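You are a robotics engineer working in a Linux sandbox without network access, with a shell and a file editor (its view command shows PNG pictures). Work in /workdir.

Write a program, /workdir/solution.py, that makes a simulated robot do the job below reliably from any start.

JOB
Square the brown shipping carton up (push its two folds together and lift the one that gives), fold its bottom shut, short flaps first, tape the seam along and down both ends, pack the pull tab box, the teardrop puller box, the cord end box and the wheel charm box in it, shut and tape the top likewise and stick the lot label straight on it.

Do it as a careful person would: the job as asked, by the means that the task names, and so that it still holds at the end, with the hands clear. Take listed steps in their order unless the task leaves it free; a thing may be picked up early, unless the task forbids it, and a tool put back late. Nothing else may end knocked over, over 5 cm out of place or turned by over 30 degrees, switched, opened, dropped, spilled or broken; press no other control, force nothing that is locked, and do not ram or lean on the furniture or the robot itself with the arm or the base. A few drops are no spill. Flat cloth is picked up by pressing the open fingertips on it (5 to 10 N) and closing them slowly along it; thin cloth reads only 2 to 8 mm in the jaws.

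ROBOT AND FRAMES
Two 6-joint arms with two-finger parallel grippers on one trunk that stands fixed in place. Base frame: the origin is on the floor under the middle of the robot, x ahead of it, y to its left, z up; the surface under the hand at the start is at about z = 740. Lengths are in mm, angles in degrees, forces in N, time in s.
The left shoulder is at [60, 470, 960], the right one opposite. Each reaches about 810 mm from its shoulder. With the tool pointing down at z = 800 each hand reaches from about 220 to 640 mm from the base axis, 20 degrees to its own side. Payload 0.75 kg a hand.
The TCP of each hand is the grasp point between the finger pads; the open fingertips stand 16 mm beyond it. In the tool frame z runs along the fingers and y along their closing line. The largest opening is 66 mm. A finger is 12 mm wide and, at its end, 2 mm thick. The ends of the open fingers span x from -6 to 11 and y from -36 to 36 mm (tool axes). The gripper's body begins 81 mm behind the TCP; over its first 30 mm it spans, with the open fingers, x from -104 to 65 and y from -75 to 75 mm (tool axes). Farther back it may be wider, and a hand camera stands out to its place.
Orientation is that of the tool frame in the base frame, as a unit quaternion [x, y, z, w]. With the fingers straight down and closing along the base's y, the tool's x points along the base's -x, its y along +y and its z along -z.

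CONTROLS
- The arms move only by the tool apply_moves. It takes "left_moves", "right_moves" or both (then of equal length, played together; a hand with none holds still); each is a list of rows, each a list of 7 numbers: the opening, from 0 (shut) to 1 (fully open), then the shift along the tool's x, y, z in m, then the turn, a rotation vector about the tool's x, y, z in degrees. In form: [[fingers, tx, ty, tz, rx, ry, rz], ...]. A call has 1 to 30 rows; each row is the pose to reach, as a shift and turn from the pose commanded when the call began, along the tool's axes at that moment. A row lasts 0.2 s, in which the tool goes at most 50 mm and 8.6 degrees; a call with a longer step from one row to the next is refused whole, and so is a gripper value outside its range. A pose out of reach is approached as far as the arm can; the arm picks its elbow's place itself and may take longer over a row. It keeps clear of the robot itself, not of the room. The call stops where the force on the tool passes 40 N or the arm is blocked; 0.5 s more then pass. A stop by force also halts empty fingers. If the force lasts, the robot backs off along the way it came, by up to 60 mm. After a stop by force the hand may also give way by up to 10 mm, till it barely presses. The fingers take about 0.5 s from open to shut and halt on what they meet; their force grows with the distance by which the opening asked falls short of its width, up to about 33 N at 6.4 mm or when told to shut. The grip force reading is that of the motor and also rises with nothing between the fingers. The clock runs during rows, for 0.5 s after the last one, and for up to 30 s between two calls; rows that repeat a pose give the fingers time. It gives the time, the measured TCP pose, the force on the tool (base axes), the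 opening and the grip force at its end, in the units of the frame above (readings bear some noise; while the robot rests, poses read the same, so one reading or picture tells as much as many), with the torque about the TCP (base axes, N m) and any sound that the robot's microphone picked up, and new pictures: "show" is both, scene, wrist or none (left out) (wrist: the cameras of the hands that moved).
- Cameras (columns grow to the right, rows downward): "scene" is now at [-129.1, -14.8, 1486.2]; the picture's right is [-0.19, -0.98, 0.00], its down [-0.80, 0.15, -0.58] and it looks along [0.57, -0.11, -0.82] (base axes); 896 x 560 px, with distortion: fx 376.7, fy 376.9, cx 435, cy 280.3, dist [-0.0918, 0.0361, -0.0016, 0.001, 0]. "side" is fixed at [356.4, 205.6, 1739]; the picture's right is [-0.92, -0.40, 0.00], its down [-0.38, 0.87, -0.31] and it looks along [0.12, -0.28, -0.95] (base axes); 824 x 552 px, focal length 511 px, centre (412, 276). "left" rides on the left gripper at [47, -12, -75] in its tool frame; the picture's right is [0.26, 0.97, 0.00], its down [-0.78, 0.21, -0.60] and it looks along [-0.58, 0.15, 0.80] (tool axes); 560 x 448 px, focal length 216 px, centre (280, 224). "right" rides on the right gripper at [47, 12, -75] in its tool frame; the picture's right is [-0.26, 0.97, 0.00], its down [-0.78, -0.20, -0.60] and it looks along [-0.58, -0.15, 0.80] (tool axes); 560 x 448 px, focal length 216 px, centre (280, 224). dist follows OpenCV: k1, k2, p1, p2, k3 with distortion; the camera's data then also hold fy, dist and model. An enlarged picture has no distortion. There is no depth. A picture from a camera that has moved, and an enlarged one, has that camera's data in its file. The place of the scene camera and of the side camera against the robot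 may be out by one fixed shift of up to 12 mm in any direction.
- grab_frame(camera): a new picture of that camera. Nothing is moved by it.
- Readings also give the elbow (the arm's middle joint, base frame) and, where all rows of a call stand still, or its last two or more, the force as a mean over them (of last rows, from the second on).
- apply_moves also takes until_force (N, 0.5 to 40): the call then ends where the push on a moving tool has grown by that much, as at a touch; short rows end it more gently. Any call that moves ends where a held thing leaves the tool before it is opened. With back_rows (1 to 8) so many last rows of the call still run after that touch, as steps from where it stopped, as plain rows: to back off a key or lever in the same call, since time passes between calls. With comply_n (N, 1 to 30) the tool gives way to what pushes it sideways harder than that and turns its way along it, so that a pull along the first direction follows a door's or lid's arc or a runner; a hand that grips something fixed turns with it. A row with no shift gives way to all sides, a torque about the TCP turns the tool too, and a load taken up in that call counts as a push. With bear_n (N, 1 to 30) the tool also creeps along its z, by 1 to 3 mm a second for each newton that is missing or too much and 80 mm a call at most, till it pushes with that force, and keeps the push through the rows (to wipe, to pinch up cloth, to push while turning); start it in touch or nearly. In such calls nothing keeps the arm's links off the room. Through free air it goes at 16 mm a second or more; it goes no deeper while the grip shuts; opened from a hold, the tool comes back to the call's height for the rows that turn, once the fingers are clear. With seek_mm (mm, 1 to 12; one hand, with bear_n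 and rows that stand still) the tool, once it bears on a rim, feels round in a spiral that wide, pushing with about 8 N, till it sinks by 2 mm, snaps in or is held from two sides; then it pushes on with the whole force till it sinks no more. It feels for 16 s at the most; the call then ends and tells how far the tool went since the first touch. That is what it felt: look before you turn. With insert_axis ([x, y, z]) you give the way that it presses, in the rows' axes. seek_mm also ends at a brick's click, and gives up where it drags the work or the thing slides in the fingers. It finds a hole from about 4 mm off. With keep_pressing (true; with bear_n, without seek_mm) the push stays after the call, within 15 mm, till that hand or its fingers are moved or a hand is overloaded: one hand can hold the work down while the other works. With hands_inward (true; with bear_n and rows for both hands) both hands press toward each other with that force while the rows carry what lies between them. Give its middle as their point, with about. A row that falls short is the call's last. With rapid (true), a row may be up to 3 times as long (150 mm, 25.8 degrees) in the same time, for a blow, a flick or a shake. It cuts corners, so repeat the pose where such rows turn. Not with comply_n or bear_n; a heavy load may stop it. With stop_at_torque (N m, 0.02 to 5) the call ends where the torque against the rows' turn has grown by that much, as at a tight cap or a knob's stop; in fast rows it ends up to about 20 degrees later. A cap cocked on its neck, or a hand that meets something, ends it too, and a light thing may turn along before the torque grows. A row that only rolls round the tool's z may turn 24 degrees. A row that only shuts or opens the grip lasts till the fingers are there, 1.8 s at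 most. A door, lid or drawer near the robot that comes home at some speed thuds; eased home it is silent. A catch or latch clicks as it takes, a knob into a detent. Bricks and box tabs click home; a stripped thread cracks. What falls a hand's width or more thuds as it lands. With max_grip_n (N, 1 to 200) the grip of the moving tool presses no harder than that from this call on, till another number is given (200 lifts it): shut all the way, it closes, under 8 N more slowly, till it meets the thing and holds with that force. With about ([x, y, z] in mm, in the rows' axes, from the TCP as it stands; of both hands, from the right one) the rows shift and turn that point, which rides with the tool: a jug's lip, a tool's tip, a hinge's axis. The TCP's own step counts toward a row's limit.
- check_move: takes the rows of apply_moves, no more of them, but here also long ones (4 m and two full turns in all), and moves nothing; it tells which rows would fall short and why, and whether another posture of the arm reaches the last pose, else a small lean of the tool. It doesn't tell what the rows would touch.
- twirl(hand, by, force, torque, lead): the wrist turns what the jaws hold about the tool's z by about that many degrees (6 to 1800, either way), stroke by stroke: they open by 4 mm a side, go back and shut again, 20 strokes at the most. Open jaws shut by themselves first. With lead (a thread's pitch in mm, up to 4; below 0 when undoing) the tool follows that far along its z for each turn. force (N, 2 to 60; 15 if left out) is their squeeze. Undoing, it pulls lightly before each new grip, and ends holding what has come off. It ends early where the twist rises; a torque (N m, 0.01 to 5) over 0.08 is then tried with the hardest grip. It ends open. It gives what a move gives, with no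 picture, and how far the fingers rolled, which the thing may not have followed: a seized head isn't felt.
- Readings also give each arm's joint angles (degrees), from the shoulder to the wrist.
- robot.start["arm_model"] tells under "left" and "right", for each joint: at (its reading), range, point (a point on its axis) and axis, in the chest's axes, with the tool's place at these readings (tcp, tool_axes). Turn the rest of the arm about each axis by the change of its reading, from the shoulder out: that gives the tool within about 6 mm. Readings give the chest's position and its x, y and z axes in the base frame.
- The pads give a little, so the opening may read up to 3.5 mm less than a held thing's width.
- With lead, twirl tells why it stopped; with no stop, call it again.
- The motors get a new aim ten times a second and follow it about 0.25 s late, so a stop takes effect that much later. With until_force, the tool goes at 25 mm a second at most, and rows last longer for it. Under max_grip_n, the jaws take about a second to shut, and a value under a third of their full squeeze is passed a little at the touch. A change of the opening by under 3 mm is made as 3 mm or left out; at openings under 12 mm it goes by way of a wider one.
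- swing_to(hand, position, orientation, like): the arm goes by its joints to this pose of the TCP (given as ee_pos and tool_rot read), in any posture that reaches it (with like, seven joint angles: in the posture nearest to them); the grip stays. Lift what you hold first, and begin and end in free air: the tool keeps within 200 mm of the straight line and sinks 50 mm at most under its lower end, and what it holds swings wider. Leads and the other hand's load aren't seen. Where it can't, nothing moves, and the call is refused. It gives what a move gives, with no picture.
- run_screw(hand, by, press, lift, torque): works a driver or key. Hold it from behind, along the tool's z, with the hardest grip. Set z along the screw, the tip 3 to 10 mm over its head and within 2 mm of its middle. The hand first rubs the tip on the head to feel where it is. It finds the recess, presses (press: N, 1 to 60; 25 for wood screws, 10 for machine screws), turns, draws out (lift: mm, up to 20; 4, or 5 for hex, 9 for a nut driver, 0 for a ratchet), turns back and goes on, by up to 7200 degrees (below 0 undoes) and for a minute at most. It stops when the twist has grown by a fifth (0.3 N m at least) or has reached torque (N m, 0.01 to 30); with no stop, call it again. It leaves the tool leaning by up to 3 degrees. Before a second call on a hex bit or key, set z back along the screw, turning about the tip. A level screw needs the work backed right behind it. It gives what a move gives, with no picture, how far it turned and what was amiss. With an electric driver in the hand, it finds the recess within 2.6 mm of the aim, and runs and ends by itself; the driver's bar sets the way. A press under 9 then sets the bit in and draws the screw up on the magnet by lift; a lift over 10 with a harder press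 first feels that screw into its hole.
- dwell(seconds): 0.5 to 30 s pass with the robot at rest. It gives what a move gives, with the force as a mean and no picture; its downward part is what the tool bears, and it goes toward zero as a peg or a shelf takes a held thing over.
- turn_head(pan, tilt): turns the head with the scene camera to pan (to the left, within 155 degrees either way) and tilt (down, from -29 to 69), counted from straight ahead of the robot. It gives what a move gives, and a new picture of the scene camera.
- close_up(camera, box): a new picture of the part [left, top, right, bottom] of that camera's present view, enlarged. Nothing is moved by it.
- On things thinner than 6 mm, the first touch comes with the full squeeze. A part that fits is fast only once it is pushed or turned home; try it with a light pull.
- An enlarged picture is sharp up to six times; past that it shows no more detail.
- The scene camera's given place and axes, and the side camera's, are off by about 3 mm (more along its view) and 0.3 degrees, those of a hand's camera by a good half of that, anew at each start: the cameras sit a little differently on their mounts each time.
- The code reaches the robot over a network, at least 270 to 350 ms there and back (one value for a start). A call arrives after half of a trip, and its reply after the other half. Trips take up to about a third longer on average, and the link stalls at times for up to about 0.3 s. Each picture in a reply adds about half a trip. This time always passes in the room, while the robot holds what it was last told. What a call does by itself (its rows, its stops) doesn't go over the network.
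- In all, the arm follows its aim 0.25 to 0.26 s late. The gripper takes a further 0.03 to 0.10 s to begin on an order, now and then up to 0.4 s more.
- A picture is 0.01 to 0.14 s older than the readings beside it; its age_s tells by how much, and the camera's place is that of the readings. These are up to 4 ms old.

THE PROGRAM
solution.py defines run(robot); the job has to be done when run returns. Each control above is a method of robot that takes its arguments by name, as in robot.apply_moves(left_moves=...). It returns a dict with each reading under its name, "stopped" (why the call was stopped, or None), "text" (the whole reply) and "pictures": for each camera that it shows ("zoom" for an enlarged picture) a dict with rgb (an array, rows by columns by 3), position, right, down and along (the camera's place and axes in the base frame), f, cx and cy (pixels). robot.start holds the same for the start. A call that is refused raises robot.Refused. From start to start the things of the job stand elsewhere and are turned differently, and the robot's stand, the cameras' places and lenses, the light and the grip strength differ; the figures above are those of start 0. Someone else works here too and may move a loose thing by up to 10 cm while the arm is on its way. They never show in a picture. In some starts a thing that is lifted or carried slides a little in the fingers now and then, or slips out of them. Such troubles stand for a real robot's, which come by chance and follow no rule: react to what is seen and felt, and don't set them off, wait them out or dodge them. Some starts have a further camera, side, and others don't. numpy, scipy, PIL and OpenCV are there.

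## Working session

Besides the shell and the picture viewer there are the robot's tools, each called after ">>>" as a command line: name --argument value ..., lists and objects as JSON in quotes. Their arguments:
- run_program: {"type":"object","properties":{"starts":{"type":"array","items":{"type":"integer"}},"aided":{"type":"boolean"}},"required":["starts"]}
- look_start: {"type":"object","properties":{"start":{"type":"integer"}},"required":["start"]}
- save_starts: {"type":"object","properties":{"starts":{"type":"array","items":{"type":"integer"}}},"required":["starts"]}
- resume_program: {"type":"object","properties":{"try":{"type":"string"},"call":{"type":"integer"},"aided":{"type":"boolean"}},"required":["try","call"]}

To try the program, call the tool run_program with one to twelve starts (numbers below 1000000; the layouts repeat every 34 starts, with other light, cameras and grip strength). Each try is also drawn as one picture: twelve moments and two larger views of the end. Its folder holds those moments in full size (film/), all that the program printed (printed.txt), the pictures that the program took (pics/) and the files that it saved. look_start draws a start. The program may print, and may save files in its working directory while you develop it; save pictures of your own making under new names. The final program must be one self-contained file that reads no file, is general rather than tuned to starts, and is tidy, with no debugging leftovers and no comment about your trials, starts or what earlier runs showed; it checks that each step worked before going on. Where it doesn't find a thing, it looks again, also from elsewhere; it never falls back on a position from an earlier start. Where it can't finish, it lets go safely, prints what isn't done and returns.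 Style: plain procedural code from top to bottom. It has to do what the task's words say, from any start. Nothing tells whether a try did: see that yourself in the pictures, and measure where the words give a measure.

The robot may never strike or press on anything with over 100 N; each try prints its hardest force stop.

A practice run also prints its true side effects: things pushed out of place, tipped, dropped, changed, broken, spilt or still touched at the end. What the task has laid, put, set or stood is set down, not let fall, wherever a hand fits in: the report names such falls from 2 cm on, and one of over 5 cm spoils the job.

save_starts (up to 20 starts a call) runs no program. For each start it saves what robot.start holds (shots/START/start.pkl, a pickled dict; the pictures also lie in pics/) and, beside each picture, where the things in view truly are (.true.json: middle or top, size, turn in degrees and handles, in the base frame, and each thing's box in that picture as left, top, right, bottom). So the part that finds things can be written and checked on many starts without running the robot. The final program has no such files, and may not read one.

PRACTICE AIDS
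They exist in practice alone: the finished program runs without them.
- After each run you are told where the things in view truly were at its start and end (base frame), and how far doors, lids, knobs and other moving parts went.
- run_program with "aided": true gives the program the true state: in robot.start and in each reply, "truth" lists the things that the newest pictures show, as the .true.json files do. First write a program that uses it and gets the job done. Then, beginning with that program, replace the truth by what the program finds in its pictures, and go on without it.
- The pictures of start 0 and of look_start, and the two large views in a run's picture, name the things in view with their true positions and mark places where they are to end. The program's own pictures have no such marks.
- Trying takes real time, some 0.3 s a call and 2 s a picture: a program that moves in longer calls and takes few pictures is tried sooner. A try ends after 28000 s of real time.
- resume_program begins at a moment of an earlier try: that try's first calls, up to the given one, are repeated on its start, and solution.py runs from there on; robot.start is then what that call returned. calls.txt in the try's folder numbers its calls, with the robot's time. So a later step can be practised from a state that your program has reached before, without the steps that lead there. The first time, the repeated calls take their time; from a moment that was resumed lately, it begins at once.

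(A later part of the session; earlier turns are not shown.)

```bash
cd /workdir; cat dev/prep.py
```

```text
# ---------------------------------------------------------------- making room

PLATE_FRONT, PLATE_TOP = 185, 846
HAND_BODY = np.vstack([block((-22, 30), (-75, 75), (-108, -81)), block([65], (-24, 24), (-95, -73)), block([-104], (-22, 22), (-140, -100))])
OPEN_FINGERS = np.vstack([block((-3 - .33 * d, 8 + .27 * d), (-35 - .35 * d, 35 + .35 * d), [16 - d]) for d in range(0, 80, 10)])
LIP_PLACES, HOOK_X, SQUARE = (0, 25, 50), -35, 85.5


def outline(pose, xs, ys):
    """A rectangle on the table, by its corners in order."""
    return at(pose, [(xs[0], ys[0], 0), (xs[1], ys[0], 0), (xs[1], ys[1], 0), (xs[0], ys[1], 0)])[:, :2]


def apart(a, b):
    """The gap between two such rectangles; below zero they overlap."""
    gaps_found = []
    for one, other in ((a, b), (b, a)):
        normal = (np.roll(one, -1, 0) - one)[:, ::-1] * [1, -1]
        normal /= np.linalg.norm(normal, axis=1, keepdims=True)
        gaps_found.append(((other @ normal.T).min(0) - (one * normal).sum(1)).max())
    return max(gaps_found)


def feeder_outline():
    return outline(seen['label'], (-58, 88), (-61, 61))


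def gun_outlines():
    return [outline(seen['tape gun'], *sides) for sides in (((-16, 92), (-30, 48)), ((-1, 77), (-45, 63)), ((-154, 0), (-31, -6)),
                                                           ((-35, 155), (-64, 25)))]


def hook(pose, angle, out=0):
    """Place and orientation for the right finger that holds the right fold up while the walls stand at that angle."""
    fold = vec(HOOK_X, -110 - 150 * cosd(angle) - 4 * sind(angle), 744 + 150 * sind(angle) - 4 * cosd(angle))
    under, slope = np.interp(angle, [2, 25], [4, 14]), max(angle, 54)
    return (at(pose, fold + under * vec(0, cosd(slope), -sind(slope)) - out * vec(0, sind(slope), cosd(slope))),
            rz(pose[2]) @ rx(np.interp(angle, [60, 150], [30, 50])) @ DOWN)


def lip_hold(pose, x, y, z):
    """Place and orientation for the shut left fingers, leaning back so that the upper layer can rise past them."""
    return at(pose, [x, y, z]), rz(pose[2]) @ ry(-48) @ rx(-8) @ rz(-82) @ DOWN


def far_things():
    """Points of whatever stands behind the flat carton, told by its sharp edges."""
    x, y = seen['label'][:2]
    view = look('scene', block((x, x + 200), (y - 550, y), [TABLE]), 0)
    dy, dx = np.gradient(overhead(view, cv2.GaussianBlur(np.log(view['light']), (0, 0), 1.5), (x + 230, y - 320, 0), TABLE, 220, 2), 2)
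    points = np.argwhere(np.hypot(dx, dy)[:, :90] > .025)[::5, ::-1] * 2.0 + [x + 10, y - 540]
    known = [outline(seen['flat carton'], (-140, 145), (-280, 130)), outline(seen['tape gun'], (-160, 240), (-140, 80))]
    return vec([(x + 200, y)] + [p for p in points if all(cv2.pointPolygonTest(k.astype(np.float32), tuple(p), False) < 0 for k in known)])


def room_round(pose, ys):
    """The gap between the carton, reaching that far to its right and left, and the other things."""
    beyond = (site['behind'] - pose[:2]) @ rz(pose[2])[:2, :2]
    return min(np.maximum(beyond[:, 0] - 122, beyond[:, 1] - ys[1] - 30).min(),
               *[apart(outline(pose, (-122, 122), ys), thing) for thing in site['things']])


def lip_room(pose, y):
    return min(hand_room(*lip_hold(pose, -129, y, 742)), hand_room(*lip_hold(pose, -112, y, 739)))


def squaring_room(pose):
    """The least room, in mm, that the arms, the table and the other things leave for squaring the carton at a pose."""
    return min(max(lip_room(pose, y) - y / 5 for y in LIP_PLACES), room_round(pose, (-262, 198)),
               555 - np.linalg.norm(at(pose, [HOOK_X, -170, 1000]) - arm['right']['shoulder']),
               at(pose, [(-125, -265, 0), (HOOK_X - 30, -373, 0)])[:, 0].min() - PLATE_FRONT,
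               at(pose, [(-140, 50, 0), (-125, 0, 0), (HOOK_X - 10, -275, 0)])[:, 0].min() - site['front'],
               *[apart(outline(pose, (HOOK_X - 25, HOOK_X + 25), (-360, -260)), thing) for thing in site['things']])


def squaring_pose():
    """A pose with room for squaring, near to where the flat carton lies."""
    def merit(pose):
        return min(squaring_room(pose), 15) - np.linalg.norm((pose - seen['flat carton']) * [1, 1, 3]) / 30

    best = max([seen['flat carton'], *block(range(400, 540, 20), range(-280, 0, 20), range(-36, 10, 9))], key=merit)
    for step in (10, 5):
        best = max(best + block(*[(-step, 0, step)] * 3) * [1, 1, .45], key=merit)
    return best


def drag_flat_carton(goal):
    """Slides the flat carton to the goal under the right fingertips, which twist the farther the more they slip on it."""
    def press(place, z, push=(0, 0, 0)):
        return to(at(place, [0, -120, z]), rz(between(pose[2], place[2], twist)) @ DOWN, 1, push)

    def fits(pose, slack):
        return squaring_room(pose) > min(squaring_room(goal), 12) - slack

    def path(detour):
        middle = (pose + goal) / 2 + detour * [1, 1, (goal - pose)[2] / 100]
        return [between(a, b, f) for a, b in ((pose, middle), (middle, goal)) for f in (1 / 3, 2 / 3, 1)]

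    arm['right']['contact'] = TIP
    pose, twist = find('flat carton'), 1
    for _ in range(10):
        if fits(pose, 5):
            return
        way = path(max(block(*[range(-60, 61, 30)] * 3), key=lambda detour: sum(
            min(room_round(p, (-260, 110)), 6) for p in path(detour)) - np.linalg.norm(detour) / 20))
        go('right', via('right', *press(pose, 860)[:3]))
        if moved(pose, find('flat carton')) > 6:
            pose = seen['flat carton']
            continue
        go('right', press(pose, 765), step=25)
        go('right', [press(pose, 749), press(pose, 749, -5 * UP), to()], step=5)
        pulls = [3 * unit(at(b, [0, -120, 0]) - at(a, [0, -120, 0]) + UP) - 5 * UP for a, b in zip([pose] + way, way)]
        go('right', [press(p, 749, pull) for p, pull in zip(way, pulls)] + [to(), to(), to(push=-2 * UP)], step=8, turn=2.5)
        go('right', [press(goal, 753), press(goal, 765), press(goal, 900)], step=25)
        seen['flat carton'] = goal
        flat_report('dragged', goal)
        was, pose = pose, find('flat carton')
        turned = (pose[2] - was[2]) / (goal[2] - was[2]) if abs(goal[2] - was[2]) > 5 else 1
        twist = np.clip(twist / np.clip(turned, .4, 1.5), 1, 1.7)
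    require(fits(pose, 15), 'the flat carton could not be slid to a free place')


def survey():
    """Finds the things, moves the gun aside, and chooses where on the table to work."""
    site['front'], site['left'] = table_edges()
    for name in ('label', *BOXES):
        find(name)
    site['gun'] = find('tape gun')
    if site['gun'][1] > -505:
        attempt(move_gun, vec(site['gun'][0], -535, site['gun'][2]))
    site.update(things=gun_outlines() + [feeder_outline()], behind=far_things(),
                hand=np.vstack([HAND_BODY, body_as_read(*lip_hold(vec(430, -130, -20), -120, 25, 745))]))
    site['squaring'], ahead = squaring_pose(), np.clip(site['front'] - 305, 0, 20)
    site.update(standing=vec(385 + ahead, -45, 0), taping=vec(378 + ahead, -94 + ahead / 2, 21),
                packing=vec(min(375 + ahead, seen['label'][0] - 192), 50, -2),
                work=[outline((0, 0, 0), (0, 900), (-400, 150)), outline((0, 0, 0), (0, 500), (-400, 228)),
                      outline(site['squaring'], (-130, 130), (0, 200))])
    note('site', site['squaring'], seen['flat carton'], site['front'], site['left'])


# ---------------------------------------------------------------- boxes

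HEMMED_IN = 500


def box_outline(pose):
    return outline(pose, (-45, 45), (-26, 26))


def box_grip(pose, floor, lean, low, tilt=0):
    """Place and orientation of fingertips that hold a box that low, leaning along it, with the box rocked on an edge by tilt."""
    edge = 26 * np.sign(tilt)
    return (at(pose, vec(0, -edge, floor) + rx(tilt) @ [15 - (lean - 20) * .8, edge, low]),
            rz(pose[2]) @ rx(tilt) @ ry(-lean) @ DOWN)


def body_as_read(p, R):
    """The left hand's body about a pose as the robot itself reckons it, which keeps that off its base plate."""
    a = arm['left']
    q = posture('left', p, R)
    (p0, R0, _, _), (p1, R1, _, _) = forward('left', q), forward('left', q - a['offset'])
    return (HAND_BODY @ R1.T + p1 - p0 - a['shift']) @ R0


def hand_room(p, R):
    """The room, in mm, that a pose of the left fingertips leaves to the base plate and to the end of the arm's easy reach."""
    body = (site['hand'] - TIP) @ R.T + p
    return min(np.maximum(body[:, 0] - PLATE_FRONT, body[:, 2] - PLATE_TOP).min(),
               570 - np.linalg.norm(p - 216 * R[:, 2] - arm['left']['shoulder']))


def strain(p, R):
    """How awkward a pose of the left fingertips is for the arm; under 100 it is easy."""
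    cramped = 8 * max(0, 10 - hand_room(p, R))
    if cramped > 300:
        return 1000
    p = p - R @ TIP
    q, miss = inverse('left', p, R, posture('left', p, R))
    return (cramped + 50 * miss + abs(q[5]) / 2 + abs(q[3]) / 4 + 5 * max(0, 30 - q[4])
            + 10 * max(0, abs(q[3]) - 150, abs(q[5]) - 150))


def finger_room(name, p, R, out):
    """The gap that the open fingers leave to the other boxes and the feeder on their way to a grip, which ends against out."""
    way = [p, p + 18 * out] + [p + between(36 * out, -85 * R[:, 2], f) for f in (0, .25, .5, .75)]
    points = np.vstack([(OPEN_FINGERS - TIP) @ R.T + place for place in way])
    solids = [(seen[other], (45, 26, TABLE + BOX_HEIGHT)) for other in BOXES if other != name and other in seen]
    solids += [(seen['label'], (58, 39, LABEL_LEVEL + 2)), (shifted(seen['label'], 24, 0), (64, 61, LABEL_LEVEL + 2))]
    return min((np.abs((points - at(pose, [0, 0, 0])) @ rz(pose[2])) - reach).max(1).min() for pose, reach in solids)


def grip_place(pose, lean, low, tilt):
    """Place and orientation of the fingertips for picking a box off the table, and the direction that they come from."""
    p, R = box_grip(pose, TABLE, lean, low, tilt)
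    return p + .45 * tilt * rz(pose[2])[:, 1], R, rz(pose[2]) @ rx(tilt) @ UP


def easiest_grip(name, pose, low, leans=(20,), tilts=(0,)):
    """How awkward the best grip on a box is, and that grip: the box's pose (maybe turned by half), lean and tilt."""
    grips = []
    for way in (pose, pose + [0, 0, 180]):
        for lean, tilt, _ in block(leans, tilts, [0]):
            room = min(finger_room(name, *grip_place(way, lean, low, tilt)), apart(box_outline(pose), feeder_outline()) + 3)
            cost = 2 * HEMMED_IN if room < -1 else strain(*box_grip(way, TABLE + 10, lean, 10, tilt)) + HEMMED_IN * (room < 2)
            grips.append((cost + 12 * max(0, 7 - room) + lean - 20 + 2.5 * abs(tilt), way, lean, tilt))
    return min(grips, key=lambda grip: grip[0])


def take_box(name, low, height, leans=(20,), tilts=(0,)):
    """Picks a box up by its long sides and lifts it by that height."""
    a = arm['left']
    a['contact'] = TIP
    grip = []

    def place_over(pose):
        cost, *grip[:] = easiest_grip(name, pose, low, leans, tilts)
        require(cost < 2 * HEMMED_IN, f'there is no room to grip the {name}')
        p, R = box_grip(grip[0], TABLE, grip[1], 10, grip[2])
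        return p - 85 * R[:, 2], R

    for tries_left in (2, 1, 0):
        pose = hover(name, 'left', place_over)
        was, lean, tilt = grip
        box_report('hover', name, was, pose)
        pose = vec(*pose[:2], was[2] + upper_side(pose[2] - was[2]))
        p, R, out = grip_place(pose, lean, low, tilt)
        go('left', to(p + (46 - low) * out, R))
        settle('left')
        now = glance(name, 'left', pose)
        note('last look', name[:5], None if now is None else moved(pose, now))
        if not tries_left or now is not None and moved(pose, now) < 6:
            break
        go('left', to(p - 85 * R[:, 2]))
    go('left', [to(p)] + SHUT_JAWS + [to(), to()], step=10, max_grip_n=14)
    if not 46 < a['width'] < 56 + abs(tilt) / 4:
        raise Trouble(f'the {name} was not gripped')
    a['holds'] = name
    go('left', [to(p + 15 * UP), to(p + height * UP)], step=20)
    box_report('lifted', name)


def put_box(pose, floor, clear, lean, low, tilt=0):
    """Sets the held box down there, from that height; tilted, it lands on one edge and rocks flat."""
    p, R = box_grip(pose, floor, lean, low, tilt)
    above, out = vec(p[0], p[1], clear), rz(pose[2]) @ rx(tilt) @ UP
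    go('left', via('left', above, R))
    settle('left')
    box_report('above', arm['left']['holds'])
    go('left', [to(p + 18 * UP)], step=15)
    go('left', [to(p + UP), to()], step=5)
    arm['left']['holds'] = None
    go('left', [to(p + 2 * UP, g=.92), to(), to(), to(p + 25 * out), to(above + 9 * (out - UP))], step=20)
    go('left', to(g=1), max_grip_n=200)


def parking_room(pose, zones):
    return min(apart(box_outline(pose), zone) for zone in zones)


def neighbours(name):
    return [box_outline(seen[other]) for other in BOXES if other != name and other in seen] + [feeder_outline()]


def slide_box(name):
    """Slides a box that the open fingers can't get round to a freer place, under the shut fingertips."""
    def press(pose, z):
        outward = unit(np.r_[pose[:2] - arm['left']['shoulder'][:2], 0])
        return vec(*pose[:2], TABLE + BOX_HEIGHT + z), leaning(outward, 22, np.cross(UP, outward))

    def merit(place):
        passing = min(parking_room(between(pose, place, f), others) for f in (.2, .4, .6, .8, 1))
        on_table = min(place[0] - max(site['front'] + 30, 280), site['left'] - 40 - place[1])
        fingers = max(finger_room(name, *grip_place(place + [0, 0, turn], 20, 10, 0)) for turn in (0, 180))
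        return (min(parking_room(place, neighbours(name)), 35) + 2 * min(fingers, 10) + min(on_table, 0) - moved(pose, place) / 8
                - 100 * (passing < min(parking_room(pose, others), 5) - 1))

    arm['left']['contact'] = TIP
    pose = hover(name, 'left', lambda pose: (press(pose, 75)[0] - 20 * press(pose, 0)[1][:, 2], press(pose, 0)[1]))
    others = neighbours(name) + [outline(carton['pose'], (-80, 80), (-116, 116)) if carton else outline(seen['flat carton'], (-121, 121), (-261, 111))]
    place = max(pose + block(range(-70, 71, 10), range(-70, 71, 10), [0]), key=merit)
    pull = 2 * unit(np.r_[(place - pose)[:2], 1]) - 4 * UP
    go('left', [to(*press(pose, 55), 0), to(), to(), to(*press(pose, 12))], step=15)
    settle('left')
    go('left', [to(*press(pose, 0)), to(push=-4 * UP), to(), to(press(place, 0)[0], push=pull), to(), to(push=SLACK), to(press(place, 15)[0])], step=5)
    go('left', to(press(place, 90)[0]))
    seen[name] = place
    box_report('slid', name, place)


def park_box(name):
    """Sees to it that a box stands on the left, clear of the work and easy to grip."""
    pose, leans, tilts = find(name), (20, 35), (0, -10, 10, -20, 20)
    if parking_room(pose, site['work']) > 0 and easiest_grip(name, pose, 20)[0] < 170:
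        return
    if easiest_grip(name, pose, 10, leans, tilts)[0] >= HEMMED_IN:
        slide_box(name)
        pose = find(name)
    lean = easiest_grip(name, pose, 10, leans, tilts)[2]
    for place in sorted(block(range(290, 620, 6), range(200, 480, 10), [90]), key=lambda place: place[0] + abs(place[1] - 290) / 3):
        corners = box_outline(place)
        if (corners[:, 0].min() > site['front'] + 5 and corners[:, 1].max() < site['left'] - 5 and parking_room(place, site['work']) > 5
                and parking_room(place, neighbours(name)) > 28 and easiest_grip(name, place, 10, [lean])[0] < 150):
            break
    else:
        raise Trouble(f'there is no place for the {name}')
    passing = min(apart(outline(between(pose, place, f), (-50, 50), (-50, 50)), feeder_outline()) for f in (0, .2, .4, .6, .8))
    height = 62 if passing > 15 else 98
    take_box(name, 10, height, [lean], tilts)
    put_box(easiest_grip(name, place, 10, [lean])[1], TABLE, TABLE + 12 + height, lean, 10)
    seen[name] = place
    box_report('parked', name, place)
    go('left', to(vec(*aim('left')[:2], 860)))
    require(parking_room(find(name, 'left'), site['work']) > -5, f'the {name} is still in the way')


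def park_boxes():
    """Parks the boxes, the freest and farthest left first."""
    waiting = list(BOXES)
    while waiting:
        name = max(waiting, key=lambda name: min(finger_room(name, *grip_place(seen[name], 20, 10, 0)), 8) + seen[name][1] / 100)
        attempt(park_box, name)
        waiting.remove(name)
    rest('left')


# ---------------------------------------------------------------- squaring

def tube(shape):
    """The opened carton on its side: shape is its pose and the angle of its end walls."""
    base = block((-120, 120), np.array([-1, 1]) * (111 + 3 * sind(shape[3])), [741])
    return [at(shape, np.vstack([base, base + [0, -150 * cosd(shape[3]), 4 + 152 * sind(shape[3])]]))]


def follow_tube():
    """Looks again at the lying carton, flat or opened, and gives its pose."""
    if seen['tube'][3] > 10:
        seen['tube'] = see_carton(tube, [15, 15, 8, 15], seen['tube'])
    else:
        pose = glance('flat carton', 'scene', seen['tube'][:3])
        require(pose is not None, 'the flat carton is not where it was')
        seen['tube'] = np.r_[pose, 2]
    return seen['tube'][:3]


def hold_lip(pose, y):
    """Presses the left fingers on the narrow lip by which the carton's lower layer stands out."""
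    go('left', to(*lip_hold(pose, -129, y + 15, 762)), step=20)
    go('left', to(*lip_hold(pose, -129, y + 15, 750)), step=5)
    require(feel({'left': -UP}, hold=2), 'the table was not felt')
    table, lift, ahead = point('left')[2], 6.5, rz(pose[2])[:, 0]
    for _ in range(4):
        go('left', [to(*lip_hold(pose, -129, y + 15, table + lift + 9), push=SLACK), to(), to(g=0), to(), to(*lip_hold(pose, -128, y, table + lift)), to()], step=5)
        settle('left')
        go('left', [to(*lip_hold(pose, -116, y, table + lift)), to(*lip_hold(pose, -113, y, table + lift - 3))], step=3)
        note('lip in', y, point('left')[2] - table)
        feel({'left': unit(.35 * ahead - UP)}, hold=5)
        height = point('left')[2] - table
        note('lip', table, lift, height)
        if 2 < height < 6:
            go('left', [to(push=2 * ahead - 10 * UP), to()])
            if lag('left')[2] < 3:
                return
        lift += -2 if height > 6 else 1
        leave_lip(ahead)
        pose = follow_tube()
    raise Trouble('the lip of the carton was not felt')


def leave_lip(ahead):
    """Lifts the left fingers off the card; only then does it part them, in case the card's edge has got between them."""
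    lip = point('left')
    go('left', [to(lip, push=SLACK), to(), to(lip + 12 * UP), to()], step=5)
    go('left', [to(g=.25), to(), to(), to(lip + 13 * UP - 12 * ahead), to(lip + 22 * UP - 14 * ahead)], step=5)


def hold_flap(pose, y):
    """Presses the left fingers on the lower flap, which the opened carton has laid bare."""
    go('left', [to(*lip_hold(pose, -130, y, 764)), to(*lip_hold(pose, -115, y, 757))], step=15)
    settle('left')
    require(feel({'left': -UP}, hold=5), "the carton's flap was not felt")
    go('left', [to(push=-9 * UP), to()])


def leave_tube(pose, y, low):
    """Takes the left fingers off the squared carton while the right hand holds it down, as the card may cling to them."""
    ahead, across, _ = rz(pose[2]).T
    go('right', [to(aim('right') - 10 * across + 50 * UP), to(at(pose, [HOOK_X, -10, 918]) + low)])
    go('right', [to(at(pose, [HOOK_X, -10, 897]) + low), to(push=-4.5 * UP), to()], step=5)
    flat_report('held')
    leave_lip(ahead)
    go('left', to(lip_hold(pose, -150, y + 60, 900)[0]), step=20)
    flat_report('off')
    go('right', [to(push=SLACK), to(aim('right') + 30 * UP), to(at(pose, [HOOK_X, -225, 975]))], step=20)
    rest('left')
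    flat_report('left')
    follow_tube()
    require(seen['tube'][3] > SQUARE - 4, 'the carton fell back')


def square_carton():
    """Holds the left fold's side down, pushes the right fold toward it and lifts that until the carton stays square."""
    if 'tube' in seen:
        rest(*HANDS)
        seen['tube'] = see_carton(tube, [30, 30, 15, 15], *[np.r_[seen['tube'][:3], angle] for angle in (3, 30, 55, 80)])
        seen['flat carton'] = seen['tube'][:3]
        if seen['tube'][3] > SQUARE:
            return
    if 'tube' not in seen or seen['tube'][3] <= 10:
        drag_flat_carton(site['squaring'])
        seen['tube'] = np.r_[seen['flat carton'], 2]
    arm['left']['contact'], arm['right']['contact'] = vec(6, 2, 16), vec(2.5, -33, 16)
    pose, angle = seen['tube'][:3], seen['tube'][3]
    y = max(LIP_PLACES, key=lambda y: min(lip_room(pose, y), 18) - y / 8)
    fold, R = hook(pose, angle)
    beside = -22 * rz(pose[2])[:, 1]
    move(via('left', *lip_hold(pose, -135, y + 40, 850), 0), via('right', fold + beside + 105 * UP, R, 1))
    require(moved(pose, follow_tube()) < (15 if angle > 10 else 6), 'the carton was moved')
    (hold_lip if angle < 25 else hold_flap)(pose, y)
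    pose, low, seat = follow_tube() if angle <= 10 else pose, 0, point('left')[2]
    ahead, across, _ = rz(pose[2]).T

    def sweep(start, end, push):
        angles = np.linspace(start, end, int(abs(end - start) / 5.5) + 2)
        go('right', [to(hook(pose, a)[0] + low, hook(pose, a)[1], push=push * across) for a in angles], step=10)

    was_flat = angle <= 10
    if not was_flat:
        go('right', to(hook(pose, angle)[0] + beside), step=15)
    else:
        go('right', [to(at(pose, [HOOK_X, -272, 765]))], step=20)
        go('right', [to(at(pose, [HOOK_X, -272, 750]))], step=5)
        feel({'right': -UP}, hold=2)
        low, angle = (point('right')[2] - TABLE) * UP, 45
        go('right', to(hook(pose, 2, -1)[0] + low, push=1.5 * across), step=3)
        sweep(5, 40, 1)
        flat_report('40')
        seen['tube'][3] = 40
        follow_tube()
        if seen['tube'][3] < 28:
            sweep(35, 5, 0)
            raise Trouble('the carton did not open')
    for fold_count in range(1, 6):
        sweep(angle, 110, 1)
        note('seat', point('left')[2] - seat)
        if point('left')[2] > seat - 2:
            go('right', [to(hook(pose, a)[0] + low, hook(pose, a)[1], push=1.5 * across - down * UP)
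                         for a, down in ((116, 1), (122, 2), (128, 4), (134, 7))] + [to()] * 10, step=10)
            flat_report('top')
            sweep(130, 110, 0)
        sweep(105, 70, 0)
        flat_report('rest')
        seen['tube'][3], angle = 86, 70
        pose = follow_tube()
        note('seat', point('left')[2] - seat)
        require(seen['tube'][3] < 100, 'the carton caught on the hand')
        held = point('left')[2] > seat - 2
        if seen['tube'][3] > SQUARE and not (was_flat and held and fold_count == 1):
            break
        require(held, 'the left fingers slipped off the carton')
    else:
        raise Trouble('the carton does not stay square')
    leave_tube(pose, y, low)


def stand_carton_up(goal):
    """Pinches the upper flap of the carton's bottom and stands the carton on its head at the goal."""
    def pinch(Q, middle, bend=0, back=0):
        R = ry(bend) @ axes([cosd(30), sind(30), 0], -UP)
        return middle + Q @ ([-46, 0, 76.5] + ry(bend) @ [-62, 0, 0] - back * R[:, 2]), Q @ R

    a = arm['right']
    a['contact'] = PAD
    shape = seen['tube'] = see_carton(tube, [40, 40, 20, 5], seen['tube'])
    lying, middle = rz(shape[2]), at(shape, [0, -75 * cosd(shape[3]), 818])
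    p, R = pinch(lying, middle, 15, 45)
    go('right', via('right', p + 60 * UP, R, .8) + [to(p - 4 * UP)])
    if moved(shape, see_carton(tube, [30, 30, 15, 5], shape)) > 12:
        raise Trouble('the carton was moved')
    go('right', [to(pinch(lying, middle, 15)[0] - 8 * UP), to(g=.4), to(*pinch(lying, middle, 15), 0), to(), to(), to()], step=15)
    if a['width'] < .8:
        raise Trouble("the carton's flap was not gripped")
    a['holds'] = 'carton'
    go('right', to(*pinch(lying, middle + 25 * UP, 5)), step=10)
    upright, halfway = rz(goal[2]) @ ry(90), vec(goal[0], middle[1], 862)
    turn = rotvec(upright @ lying.T)
    go('right', [to(*pinch(rot(turn * f) @ lying, between(middle, halfway, f) + (10 + 40 * sind(162 * f)) * UP)) for f in (.25, .5, .75, 1)]
       + [to(*pinch(upright, vec(*goal[:2], 880)))], step=25, turn=5)
    go('right', [to(*pinch(upright, vec(*goal[:2], 859))), to()], step=6)
    a['holds'] = None
    go('right', [to(g=.6), to(), to(), to(aim('right') - 55 * a['R'][:, 2])], step=15)
    stand_at(goal)
    carton.update(top=BOTTOM, bent={})
    rest('right')
    locate()
    require(moved(goal, carton['pose']) < 60, 'the carton does not stand where it should')
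```

```bash
cd /workdir; sed -n 1,330p dev/steps.py
```

```text
# ---------------------------------------------------------------- folding

HALF_LENGTH = 114
FLAPS = {'left': ((-70.5, 70.5), (108, 112)), 'right': ((-70.5, 70.5), (-112, -108)),
         'near': ((-77.5, -73.5), (-107.5, 107.5)), 'far': ((73.5, 77.5), (-107.5, 107.5))}
BOTTOM, TOP = 909, 836
TIP = vec(2.5, 0, 16)
PAD = vec(2.5, 0, 6)
SLACK = np.zeros(3)
SHUT_JAWS = [to(g=0), to(), to(), to()]
carton = {}


def stand_at(pose):
    """Notes where the carton stands: s runs along its seam to the left, c across it away from the robot."""
    c, s, _ = rz(pose[2]).T
    carton.update(pose=vec(pose), centre=vec(pose[0], pose[1], 0), yaw=pose[2], s=s, c=c)
    return s, c


def standing(shape):
    """The standing carton and its upright flaps: shape is its pose and the angle by which it is out of square."""
    top = carton['top']
    body = np.vstack([block((-77.5, 77.5), (-107.5, 107.5), (741, top - 1)), block((-70.5, 70.5), (-112, 112), (741, top - 1)),
                      block((-77.5, 77.5), (-111, 111), (top - 92, top - 4))])
    parts = [body] + [block(*FLAPS[name], (top - 4, top + 72)) for name in FLAPS if name not in carton['bent']]
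    return [at(shape, part + np.outer(part[:, 0], [0, sind(shape[3]), 0])) for part in parts]


def locate():
    """Looks where the standing carton is now."""
    directions = stand_at(see_carton(standing, [40, 40, 15, 4], np.r_[carton['pose'], 0])[:3])
    return directions


def on(s, c, z):
    return carton['centre'] + s * carton['s'] + c * carton['c'] + z * UP


def leaning(toward, by, closing):
    """Tool orientation for fingers that point down and, by that angle, toward a level direction."""
    return axes(toward * sind(by) - UP * cosd(by), closing)


def short_flap_arc(end, hinge, angle, off=0):
    """The place for a fingertip that pushes a short flap (end: 1 left, -1 right) which stands at that angle."""
    r = 62 - angle / 6
    return on(end * (111 - r * sind(angle) + (7 + off) * cosd(angle)), 0, hinge + r * cosd(angle) + (7 + off) * sind(angle))


def pinch_flap(name, pinch):
    """Pinches a flap with the right hand, trying also to either side of where it should stand. Gives its angle."""
    for angle in (carton['bent'].get(name, 0) + off for off in (0, 25, -25)):
        go('right', [to(*pinch(angle, 45), .65), to(*pinch(angle, 20)), to(*pinch(angle))] + SHUT_JAWS)
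        if arm['right']['width'] > .8:
            return angle
        go('right', [to(g=.65), to(), to(*pinch(angle, 45))])
    raise Trouble(f'the {name} flap was not gripped')


def bend_right_flap(goal):
    """Bends the right flap in a pinch, which does not shear the carton, and draws the carton to the goal by it."""
    def pinch(angle, back=0):
        Q, R = rot(-carton['c'] * angle), leaning(carton['c'], 25, carton['s'])
        return on(-111, -10, carton['top'] - 6) + Q @ (67 * UP - back * R[:, 2]), Q @ R

    arm['right']['contact'] = PAD
    go('right', via('right', *pinch(0, 55), .65))
    locate()
    go('right', [to(*pinch(a)) for a in [*range(pinch_flap('right', pinch) + 8, 40, 8), 40, 32, 24]], turn=4)
    was, way, carton['bent']['right'] = carton['pose'], [], 15
    for f in (.25, .5, .75, 1):
        stand_at(between(was, goal, f))
        way.append(to(*pinch(22)))
    go('right', way + [to(), to(g=.35), to(), to(*pinch(22, 45))], step=15, turn=4)
    check('creased')


def fold_short_flaps():
    """Creases the right flap until it stays down, and leaves the left hand holding the left one down."""
    s, c, hinge, bent = carton['s'], carton['c'], carton['top'] - 6, carton['bent']
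    arm['right']['contact'] = arm['left']['contact'] = TIP
    move(via('left', on(175, 0, hinge + 70), leaning(-s, 28, c), 1), via('right', on(-150, 0, hinge + 120), leaning(s, 50, -c), 1))
    s, c = locate()
    if bent['right'] < 50:
        move([to(on(135, 0, hinge - 5)), to(on(120, 0, hinge - 5))],
             [to(short_flap_arc(-1, hinge, 10, 25)), to(short_flap_arc(-1, hinge, 18, 4))], step=20)
        pushes = [(a, 3 * cosd(a) * s) for a in (30, 45, 60, 75, 90)]
        move([to(push=-f / 2) for a, f in pushes],
             [to(short_flap_arc(-1, hinge, a), push=f - 4 * sind(a) * UP) for a, f in pushes] + [to()], step=8)
        check('pushed')
        move([to(push=SLACK), to(aim('left') + 15 * s)], [to(short_flap_arc(-1, hinge, 70, 10), push=SLACK), to(on(-100, 0, hinge + 85))])
        bent['right'] = 50
    move([to(g=0), to(short_flap_arc(1, hinge, 0, 10) + 20 * c)], [to(on(-100, 0, hinge + 85)), to(R=leaning(c, 10, s))])
    for along in (-100, -106, -94):
        s, c = locate()
        go('right', to(on(along, 0, hinge + 60)))
        settle('right', within=2)
        go('right', [to(on(along, 0, hinge + 20)), to(on(along + 3, 0, hinge - 23)), to()], step=12)
        note('straddle', lag('right'))
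        if lag('right')[2] > -14:
            break
        go('right', [to(on(along, 0, hinge + 20)), to(on(along, 0, hinge + 85))], step=20)
    else:
        raise Trouble('the right flap could not be creased')
    go('right', [to(on(-109, 0, hinge - 23), g=14 / 66), to(), to()], step=12)
    check('straddled')
    go('right', [to(g=.5), to(on(-88, 0, hinge - 20), g=.8)], step=8)
    pushes = [(a, 4 * cosd(a) * s) for a in (0, 15, 30, 45, 60, 75, 92)]
    move([to(short_flap_arc(1, hinge, a) + 20 * c, push=-f - 3 * sind(a) * UP) for a, f in pushes] + [to()],
         [to(push=f) for a, f in pushes], step=8)
    check('left pushed')
    bent['left'] = 50
    require(np.linalg.norm(lag('left')) < 20, 'the left flap did not fold')
    go('right', [to(on(-92, 0, hinge - 20), g=1, push=SLACK), to(), to(on(-92, 0, hinge + 95))], step=20)
    check('shorts')


def gapes():
    """Tells whether the hole between the short flaps shows, as it does unless the long ones lie flat."""
    if DRY: return False
    far, near = (vec([on(s, side * c, carton['top']) for s in range(-32, -4, 3) for c in range(10, 52, 3)]) for side in (1, -1))
    view = look('scene', np.vstack([far, near]))
    dark = sample(view, view['light'], far) < .6 * np.median(sample(view, view['light'], near))
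    note('gapes', 100 * np.median(sample(view, view['light'], far)) / np.median(sample(view, view['light'], near)), 100 * sample(view, hue(view, 'card'), far).mean())
    return np.mean(dark | ~sample(view, hue(view, 'card'), far)) > .4


def hold_shut():
    """Presses both long flaps flat under the left fingertips."""
    top = carton['top']
    if not arm['left']['push'].any():
        s, c = locate()
        arm['left']['contact'] = TIP
        go('left', to(vec(*aim('left')[:2], max(aim('left')[2], top + 85))))
        go('left', via('left', on(75, 0, top + 85), leaning(-s, 28, c), 1) + [to(on(75, 0, top + 28), push=-4 * UP)], step=20)
    go('left', [to(on(75, 0, top + 16), g=.7, push=-8 * UP), to(on(75, 0, top + 4), g=.5, push=-15 * UP), to()], step=5)
    check('shut')
    locate()
    require(abs(point('left')[2] - top - 2) < 11 and not gapes(), 'the flaps do not lie flat')


def fold_long_flaps():
    """Creases the long flaps in a pinch and hands one after the other over to the left fingers, which hold them shut."""
    hinge, bent = carton['top'] - 2, carton['bent']
    arm['right']['contact'], arm['left']['contact'] = PAD, TIP

    def pinch(side, angle, back=0):
        Q, R = rot(-side * carton['s'] * angle), leaning(carton['s'], 58, side * carton['c'])
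        return on(-94, side * 75.5, hinge) + Q @ (63 * UP - back * R[:, 2]), Q @ R

    def slide_off(place):
        go('right', [to(*place, .35), to(), to(place[0] - 42 * s + 8 * UP)], step=15)

    near, far = partial(pinch, -1), partial(pinch, 1)
    go('right', via('right', on(-150, -76, hinge + 125), near(0)[1], .65))
    s, c = locate()
    go('right', [to(*near(a)) for a in [*range(pinch_flap('near', near) + 8, 48, 8), 48]], turn=4)
    check('near 48')
    require(np.linalg.norm(lag('right')) < 18, 'the near flap did not fold')
    bent['near'] = 42
    off_flap = [to(on(100, 20, hinge + 28), push=SLACK), to(on(165, 0, hinge + 85))]
    go('left', off_flap if arm['left']['push'].any() else via('left', on(165, 0, hinge + 85), leaning(-s, 28, c), 0))
    go('right', [to(*near(a)) for a in (56, 64, 72, 76)], turn=4.5)
    go('left', [to(on(80, -32, hinge + 70), leaning(-s, 28, c)), to(on(75, -32, hinge + 22), push=-2 * UP), to()], step=15)
    check('near 76')
    slide_off(near(68))
    check('near off')
    go('left', [to(on(75, -30, hinge + 6), push=-11 * UP), to(), to(push=-8 * UP)], step=5)
    check('near')
    go('right', via('right', on(-145, 60, hinge + 110), far(0)[1], .65))
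    s, c = locate()
    go('right', [to(*far(a)) for a in [*range(pinch_flap('far', far) + 8, 72, 8), 72]], turn=4)
    check('far')
    bent['far'] = 42
    require(np.linalg.norm(lag('right')) < 18, 'the far flap did not fold')
    go('left', [to(on(75, -34, hinge + 22), push=SLACK), to(on(75, -38, hinge + 45)), to(on(75, -30, hinge + 68))], step=12)
    check('lifted')
    go('left', [to(on(75, -16, hinge + 68), g=1), to(), to(), to(on(75, -9, hinge + 46)), to(on(75, 0, hinge + 28), push=-4 * UP)], step=12)
    check('both')
    slide_off(far(62))
    go('right', to(aim('right') - 55 * s + 42 * UP))
    check('out')
    hold_shut()


def shut_flaps(goal):
    """Folds the flaps that are still to be folded, the short ones first."""
    if 'right' not in carton['bent']:
        bend_right_flap(goal)
    if 'near' not in carton['bent']:
        fold_short_flaps()
    fold_long_flaps()


# ---------------------------------------------------------------- taping

GRIP_ON_GUN, ROLLER_ON_GUN = vec(-42, -18.3, 774), vec(141.5, -50.5, 769)
GUN_RIM = disc(37.5, 9, 53.5, [TABLE])
MIDDLE = vec(2.5, 0, 0)
AS_GRIPPED = vec(0, 0, 0, 0, -10, 0)
gun = {}


def in_hand(points, slip):
    """Points of the gun in the right tool's frame, when the gun has slipped by this shift and turn in the jaws."""
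    return (points - GRIP_ON_GUN) @ DOWN @ rot(slip[3:]).T + MIDDLE + slip[:3]


def see_gun_in_hand():
    """Looks how the gun has slipped in the right hand, and gives the distance by which that moves its roller."""
    a = arm['right']

    def parts_at(slip):
        return [in_hand(part, slip) @ a['facing'].T + a['at'] for part in (GUN_HUB, GUN_HANDLE)]

    guesses = [AS_GRIPPED + [0, 0, 0, 0, pivot, 0] for pivot in (-8, 0, 12, 24, 36)]
    view = look('right', parts_at(np.zeros(6))[0], 90)
    view['light'][cover(view, [block((-150, -25), (27, 120), (-24, -14)) @ a['facing'].T + a['at']])] = 0
    edge = rim(view, hue(view, 'pink'), [part for guess in guesses for part in parts_at(guess)])
    if len(edge) < 60:
        return np.inf
    found = [fit(lambda x: gaps(view, edge, parts_at(x)), guess, [6, .7, 2, 1, 20, 1]) for guess in guesses]
    gun['slip'] = max(found, key=lambda slip: (abs(slip[4]) < 50) * np.sum(np.abs(gaps(view, edge, parts_at(slip))) < 1.5))
    noteview('gun', view, hue(view, 'pink'), parts_at(gun['slip']), gun['slip'], np.mean(np.abs(gaps(view, edge, parts_at(gun['slip']))) < 1.5))
    gun_report()
    return np.linalg.norm(in_hand(ROLLER_ON_GUN, gun['slip']) - in_hand(ROLLER_ON_GUN, AS_GRIPPED))


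def gun_leaning(by):
    """Tool orientation in which the gun's handle leads along the seam, raised by that angle; askew only as the arm's range needs."""
    off = carton['yaw'] - site['taping'][2]
    skew = np.clip(np.clip(off, -2.5, 2.5) - off, -3.5, 3.5)
    return rz(skew) @ axes(carton['c'], UP * cosd(by) - carton['s'] * sind(by)) @ rot(gun['slip'][3:]).T


def draw_gun_near():
    """Drags the gun by its handle to where the hand can get upright over it, if it lies farther off."""
    a = arm['right']
    pose = find('tape gun')
    handle = at(pose, GRIP_ON_GUN - [20, 0, 0])
    outward = vec(*(at(pose, GRIP_ON_GUN) - a['shoulder'])[:2], 0)
    too_far = np.linalg.norm(outward) - 520
    if too_far > 35:
        R = rot(min(too_far / 3.5, 35) * np.cross(unit(outward), UP)) @ rz(pose[2]) @ DOWN
        near = handle - too_far * unit(outward)
        go('right', via('right', handle - 90 * R[:, 2], R, 1) + [to(handle - 40 * R[:, 2])])
        settle('right', within=2)
        go('right', [to(handle), to(g=.3), to(), to(), to(near), to(g=1), to(), to(), to(near + 70 * UP)], step=10)
        rest('right')


def grip_gun():
    """Grips the gun's handle next to the roll and gives the gun's pose."""
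    a = arm['right']
    a['contact'], gun['slip'] = MIDDLE, AS_GRIPPED.copy()
    draw_gun_near()
    pose = hover('tape gun', 'right', lambda pose: (at(pose, GRIP_ON_GUN) + 70 * UP, rz(pose[2]) @ DOWN))
    grip, R = gun_raised(pose, 0)[:2]
    go('right', to(grip + 28 * UP, R))
    settle('right')
    go('right', [to(grip)] + SHUT_JAWS, step=10)
    require(18 < a['width'] < 26, 'the tape gun was not gripped')
    a.update(holds='tape gun', load=2.6, load_at=vec(-70, 25, 0))
    return pose


def gun_raised(pose, f, lift=0):
    """The way point at which the gun from that pose is rolled onto its rim, f of the way to where it can be lifted."""
    turn = rz(between(pose[2], 30, f)) @ rx(-62 * f)
    height = TABLE + lift - ((GUN_RIM - GRIP_ON_GUN) @ turn.T)[:, 2].min()
    return to(vec(*between(at(pose, GRIP_ON_GUN)[:2], (385, -490), f), height), turn @ DOWN @ rot(gun['slip'][3:]).T)


def gun_aloft():
    return to(vec(450, -420, 1020), rz(75) @ ry(45) @ rx(-78) @ DOWN)


def gun_over(x):
    """The way point at which the hand carries the gun over the seam, clear of the carton."""
    return to(on(x, 0, carton['top'] + 222), axes(carton['c'] + .08 * UP, UP * cosd(66) - carton['s'] * sind(66)), push=SLACK)


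def move_gun(place):
    """Moves the gun to that place, barely off the table, unless it lies there already."""
    if moved(find('tape gun'), place) > 25:
        pose = grip_gun()
        go('right', [gun_raised(pose, 0, 12), gun_raised(place, 0, 12)], step=15)
        put_gun_down(place)
        rest('right')
        require(moved(find('tape gun'), place) < 25, 'the tape gun is not in its place')


def take_gun():
    """Flat, the gun would pivot in the jaws; so it is rolled onto its rim before it is lifted."""
    pose = grip_gun()
    go('right', [gun_raised(pose, f) for f in np.linspace(.125, 1, 8)], step=15, turn=4)
    gun_report()
    go('right', [gun_raised(pose, 1, 60), gun_aloft()], step=20, turn=5)
    require(see_gun_in_hand() < 35, 'the tape gun slipped in the hand')


def put_gun_down(pose):
    a = arm['right']
    a['contact'] = MIDDLE
    if aim('right')[2] > 900 or aim('right')[2] > 850 and aim('right')[1] > -370:
        x = (aim('right') - carton['centre']) @ carton['s']
        if x > -250:
            go('right', [gun_over(min(x, 200)), gun_over(-172)], step=25, turn=5)
        go('right', gun_aloft(), step=25, turn=5)
        see_gun_in_hand()
        a['contact'] = in_hand(GRIP_ON_GUN, gun['slip'])
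        go('right', gun_raised(pose, 1, 60), step=25, turn=5)
    if a['R'][2, 2] > -.8:
        go('right', [gun_raised(pose, f) for f in np.linspace(1, .125, 8)], step=12, turn=4)
    go('right', [gun_raised(pose, 0), to()], step=8, turn=4)
    a.update(holds=None, load=0.0)
    go('right', [to(), to(g=.8), to(), to(), to(aim('right') + 60 * UP), to(aim('right') + 180 * UP)])
    seen['tape gun'] = pose


def pry(angle):
    """Reckons with the gun as turned by that angle between the jaws, which a push across it pries apart."""
    gun['slip'][5] = angle
    arm['right']['contact'] = in_hand(ROLLER_ON_GUN, gun['slip'])


def tape_wall(end, lean, heights):
```

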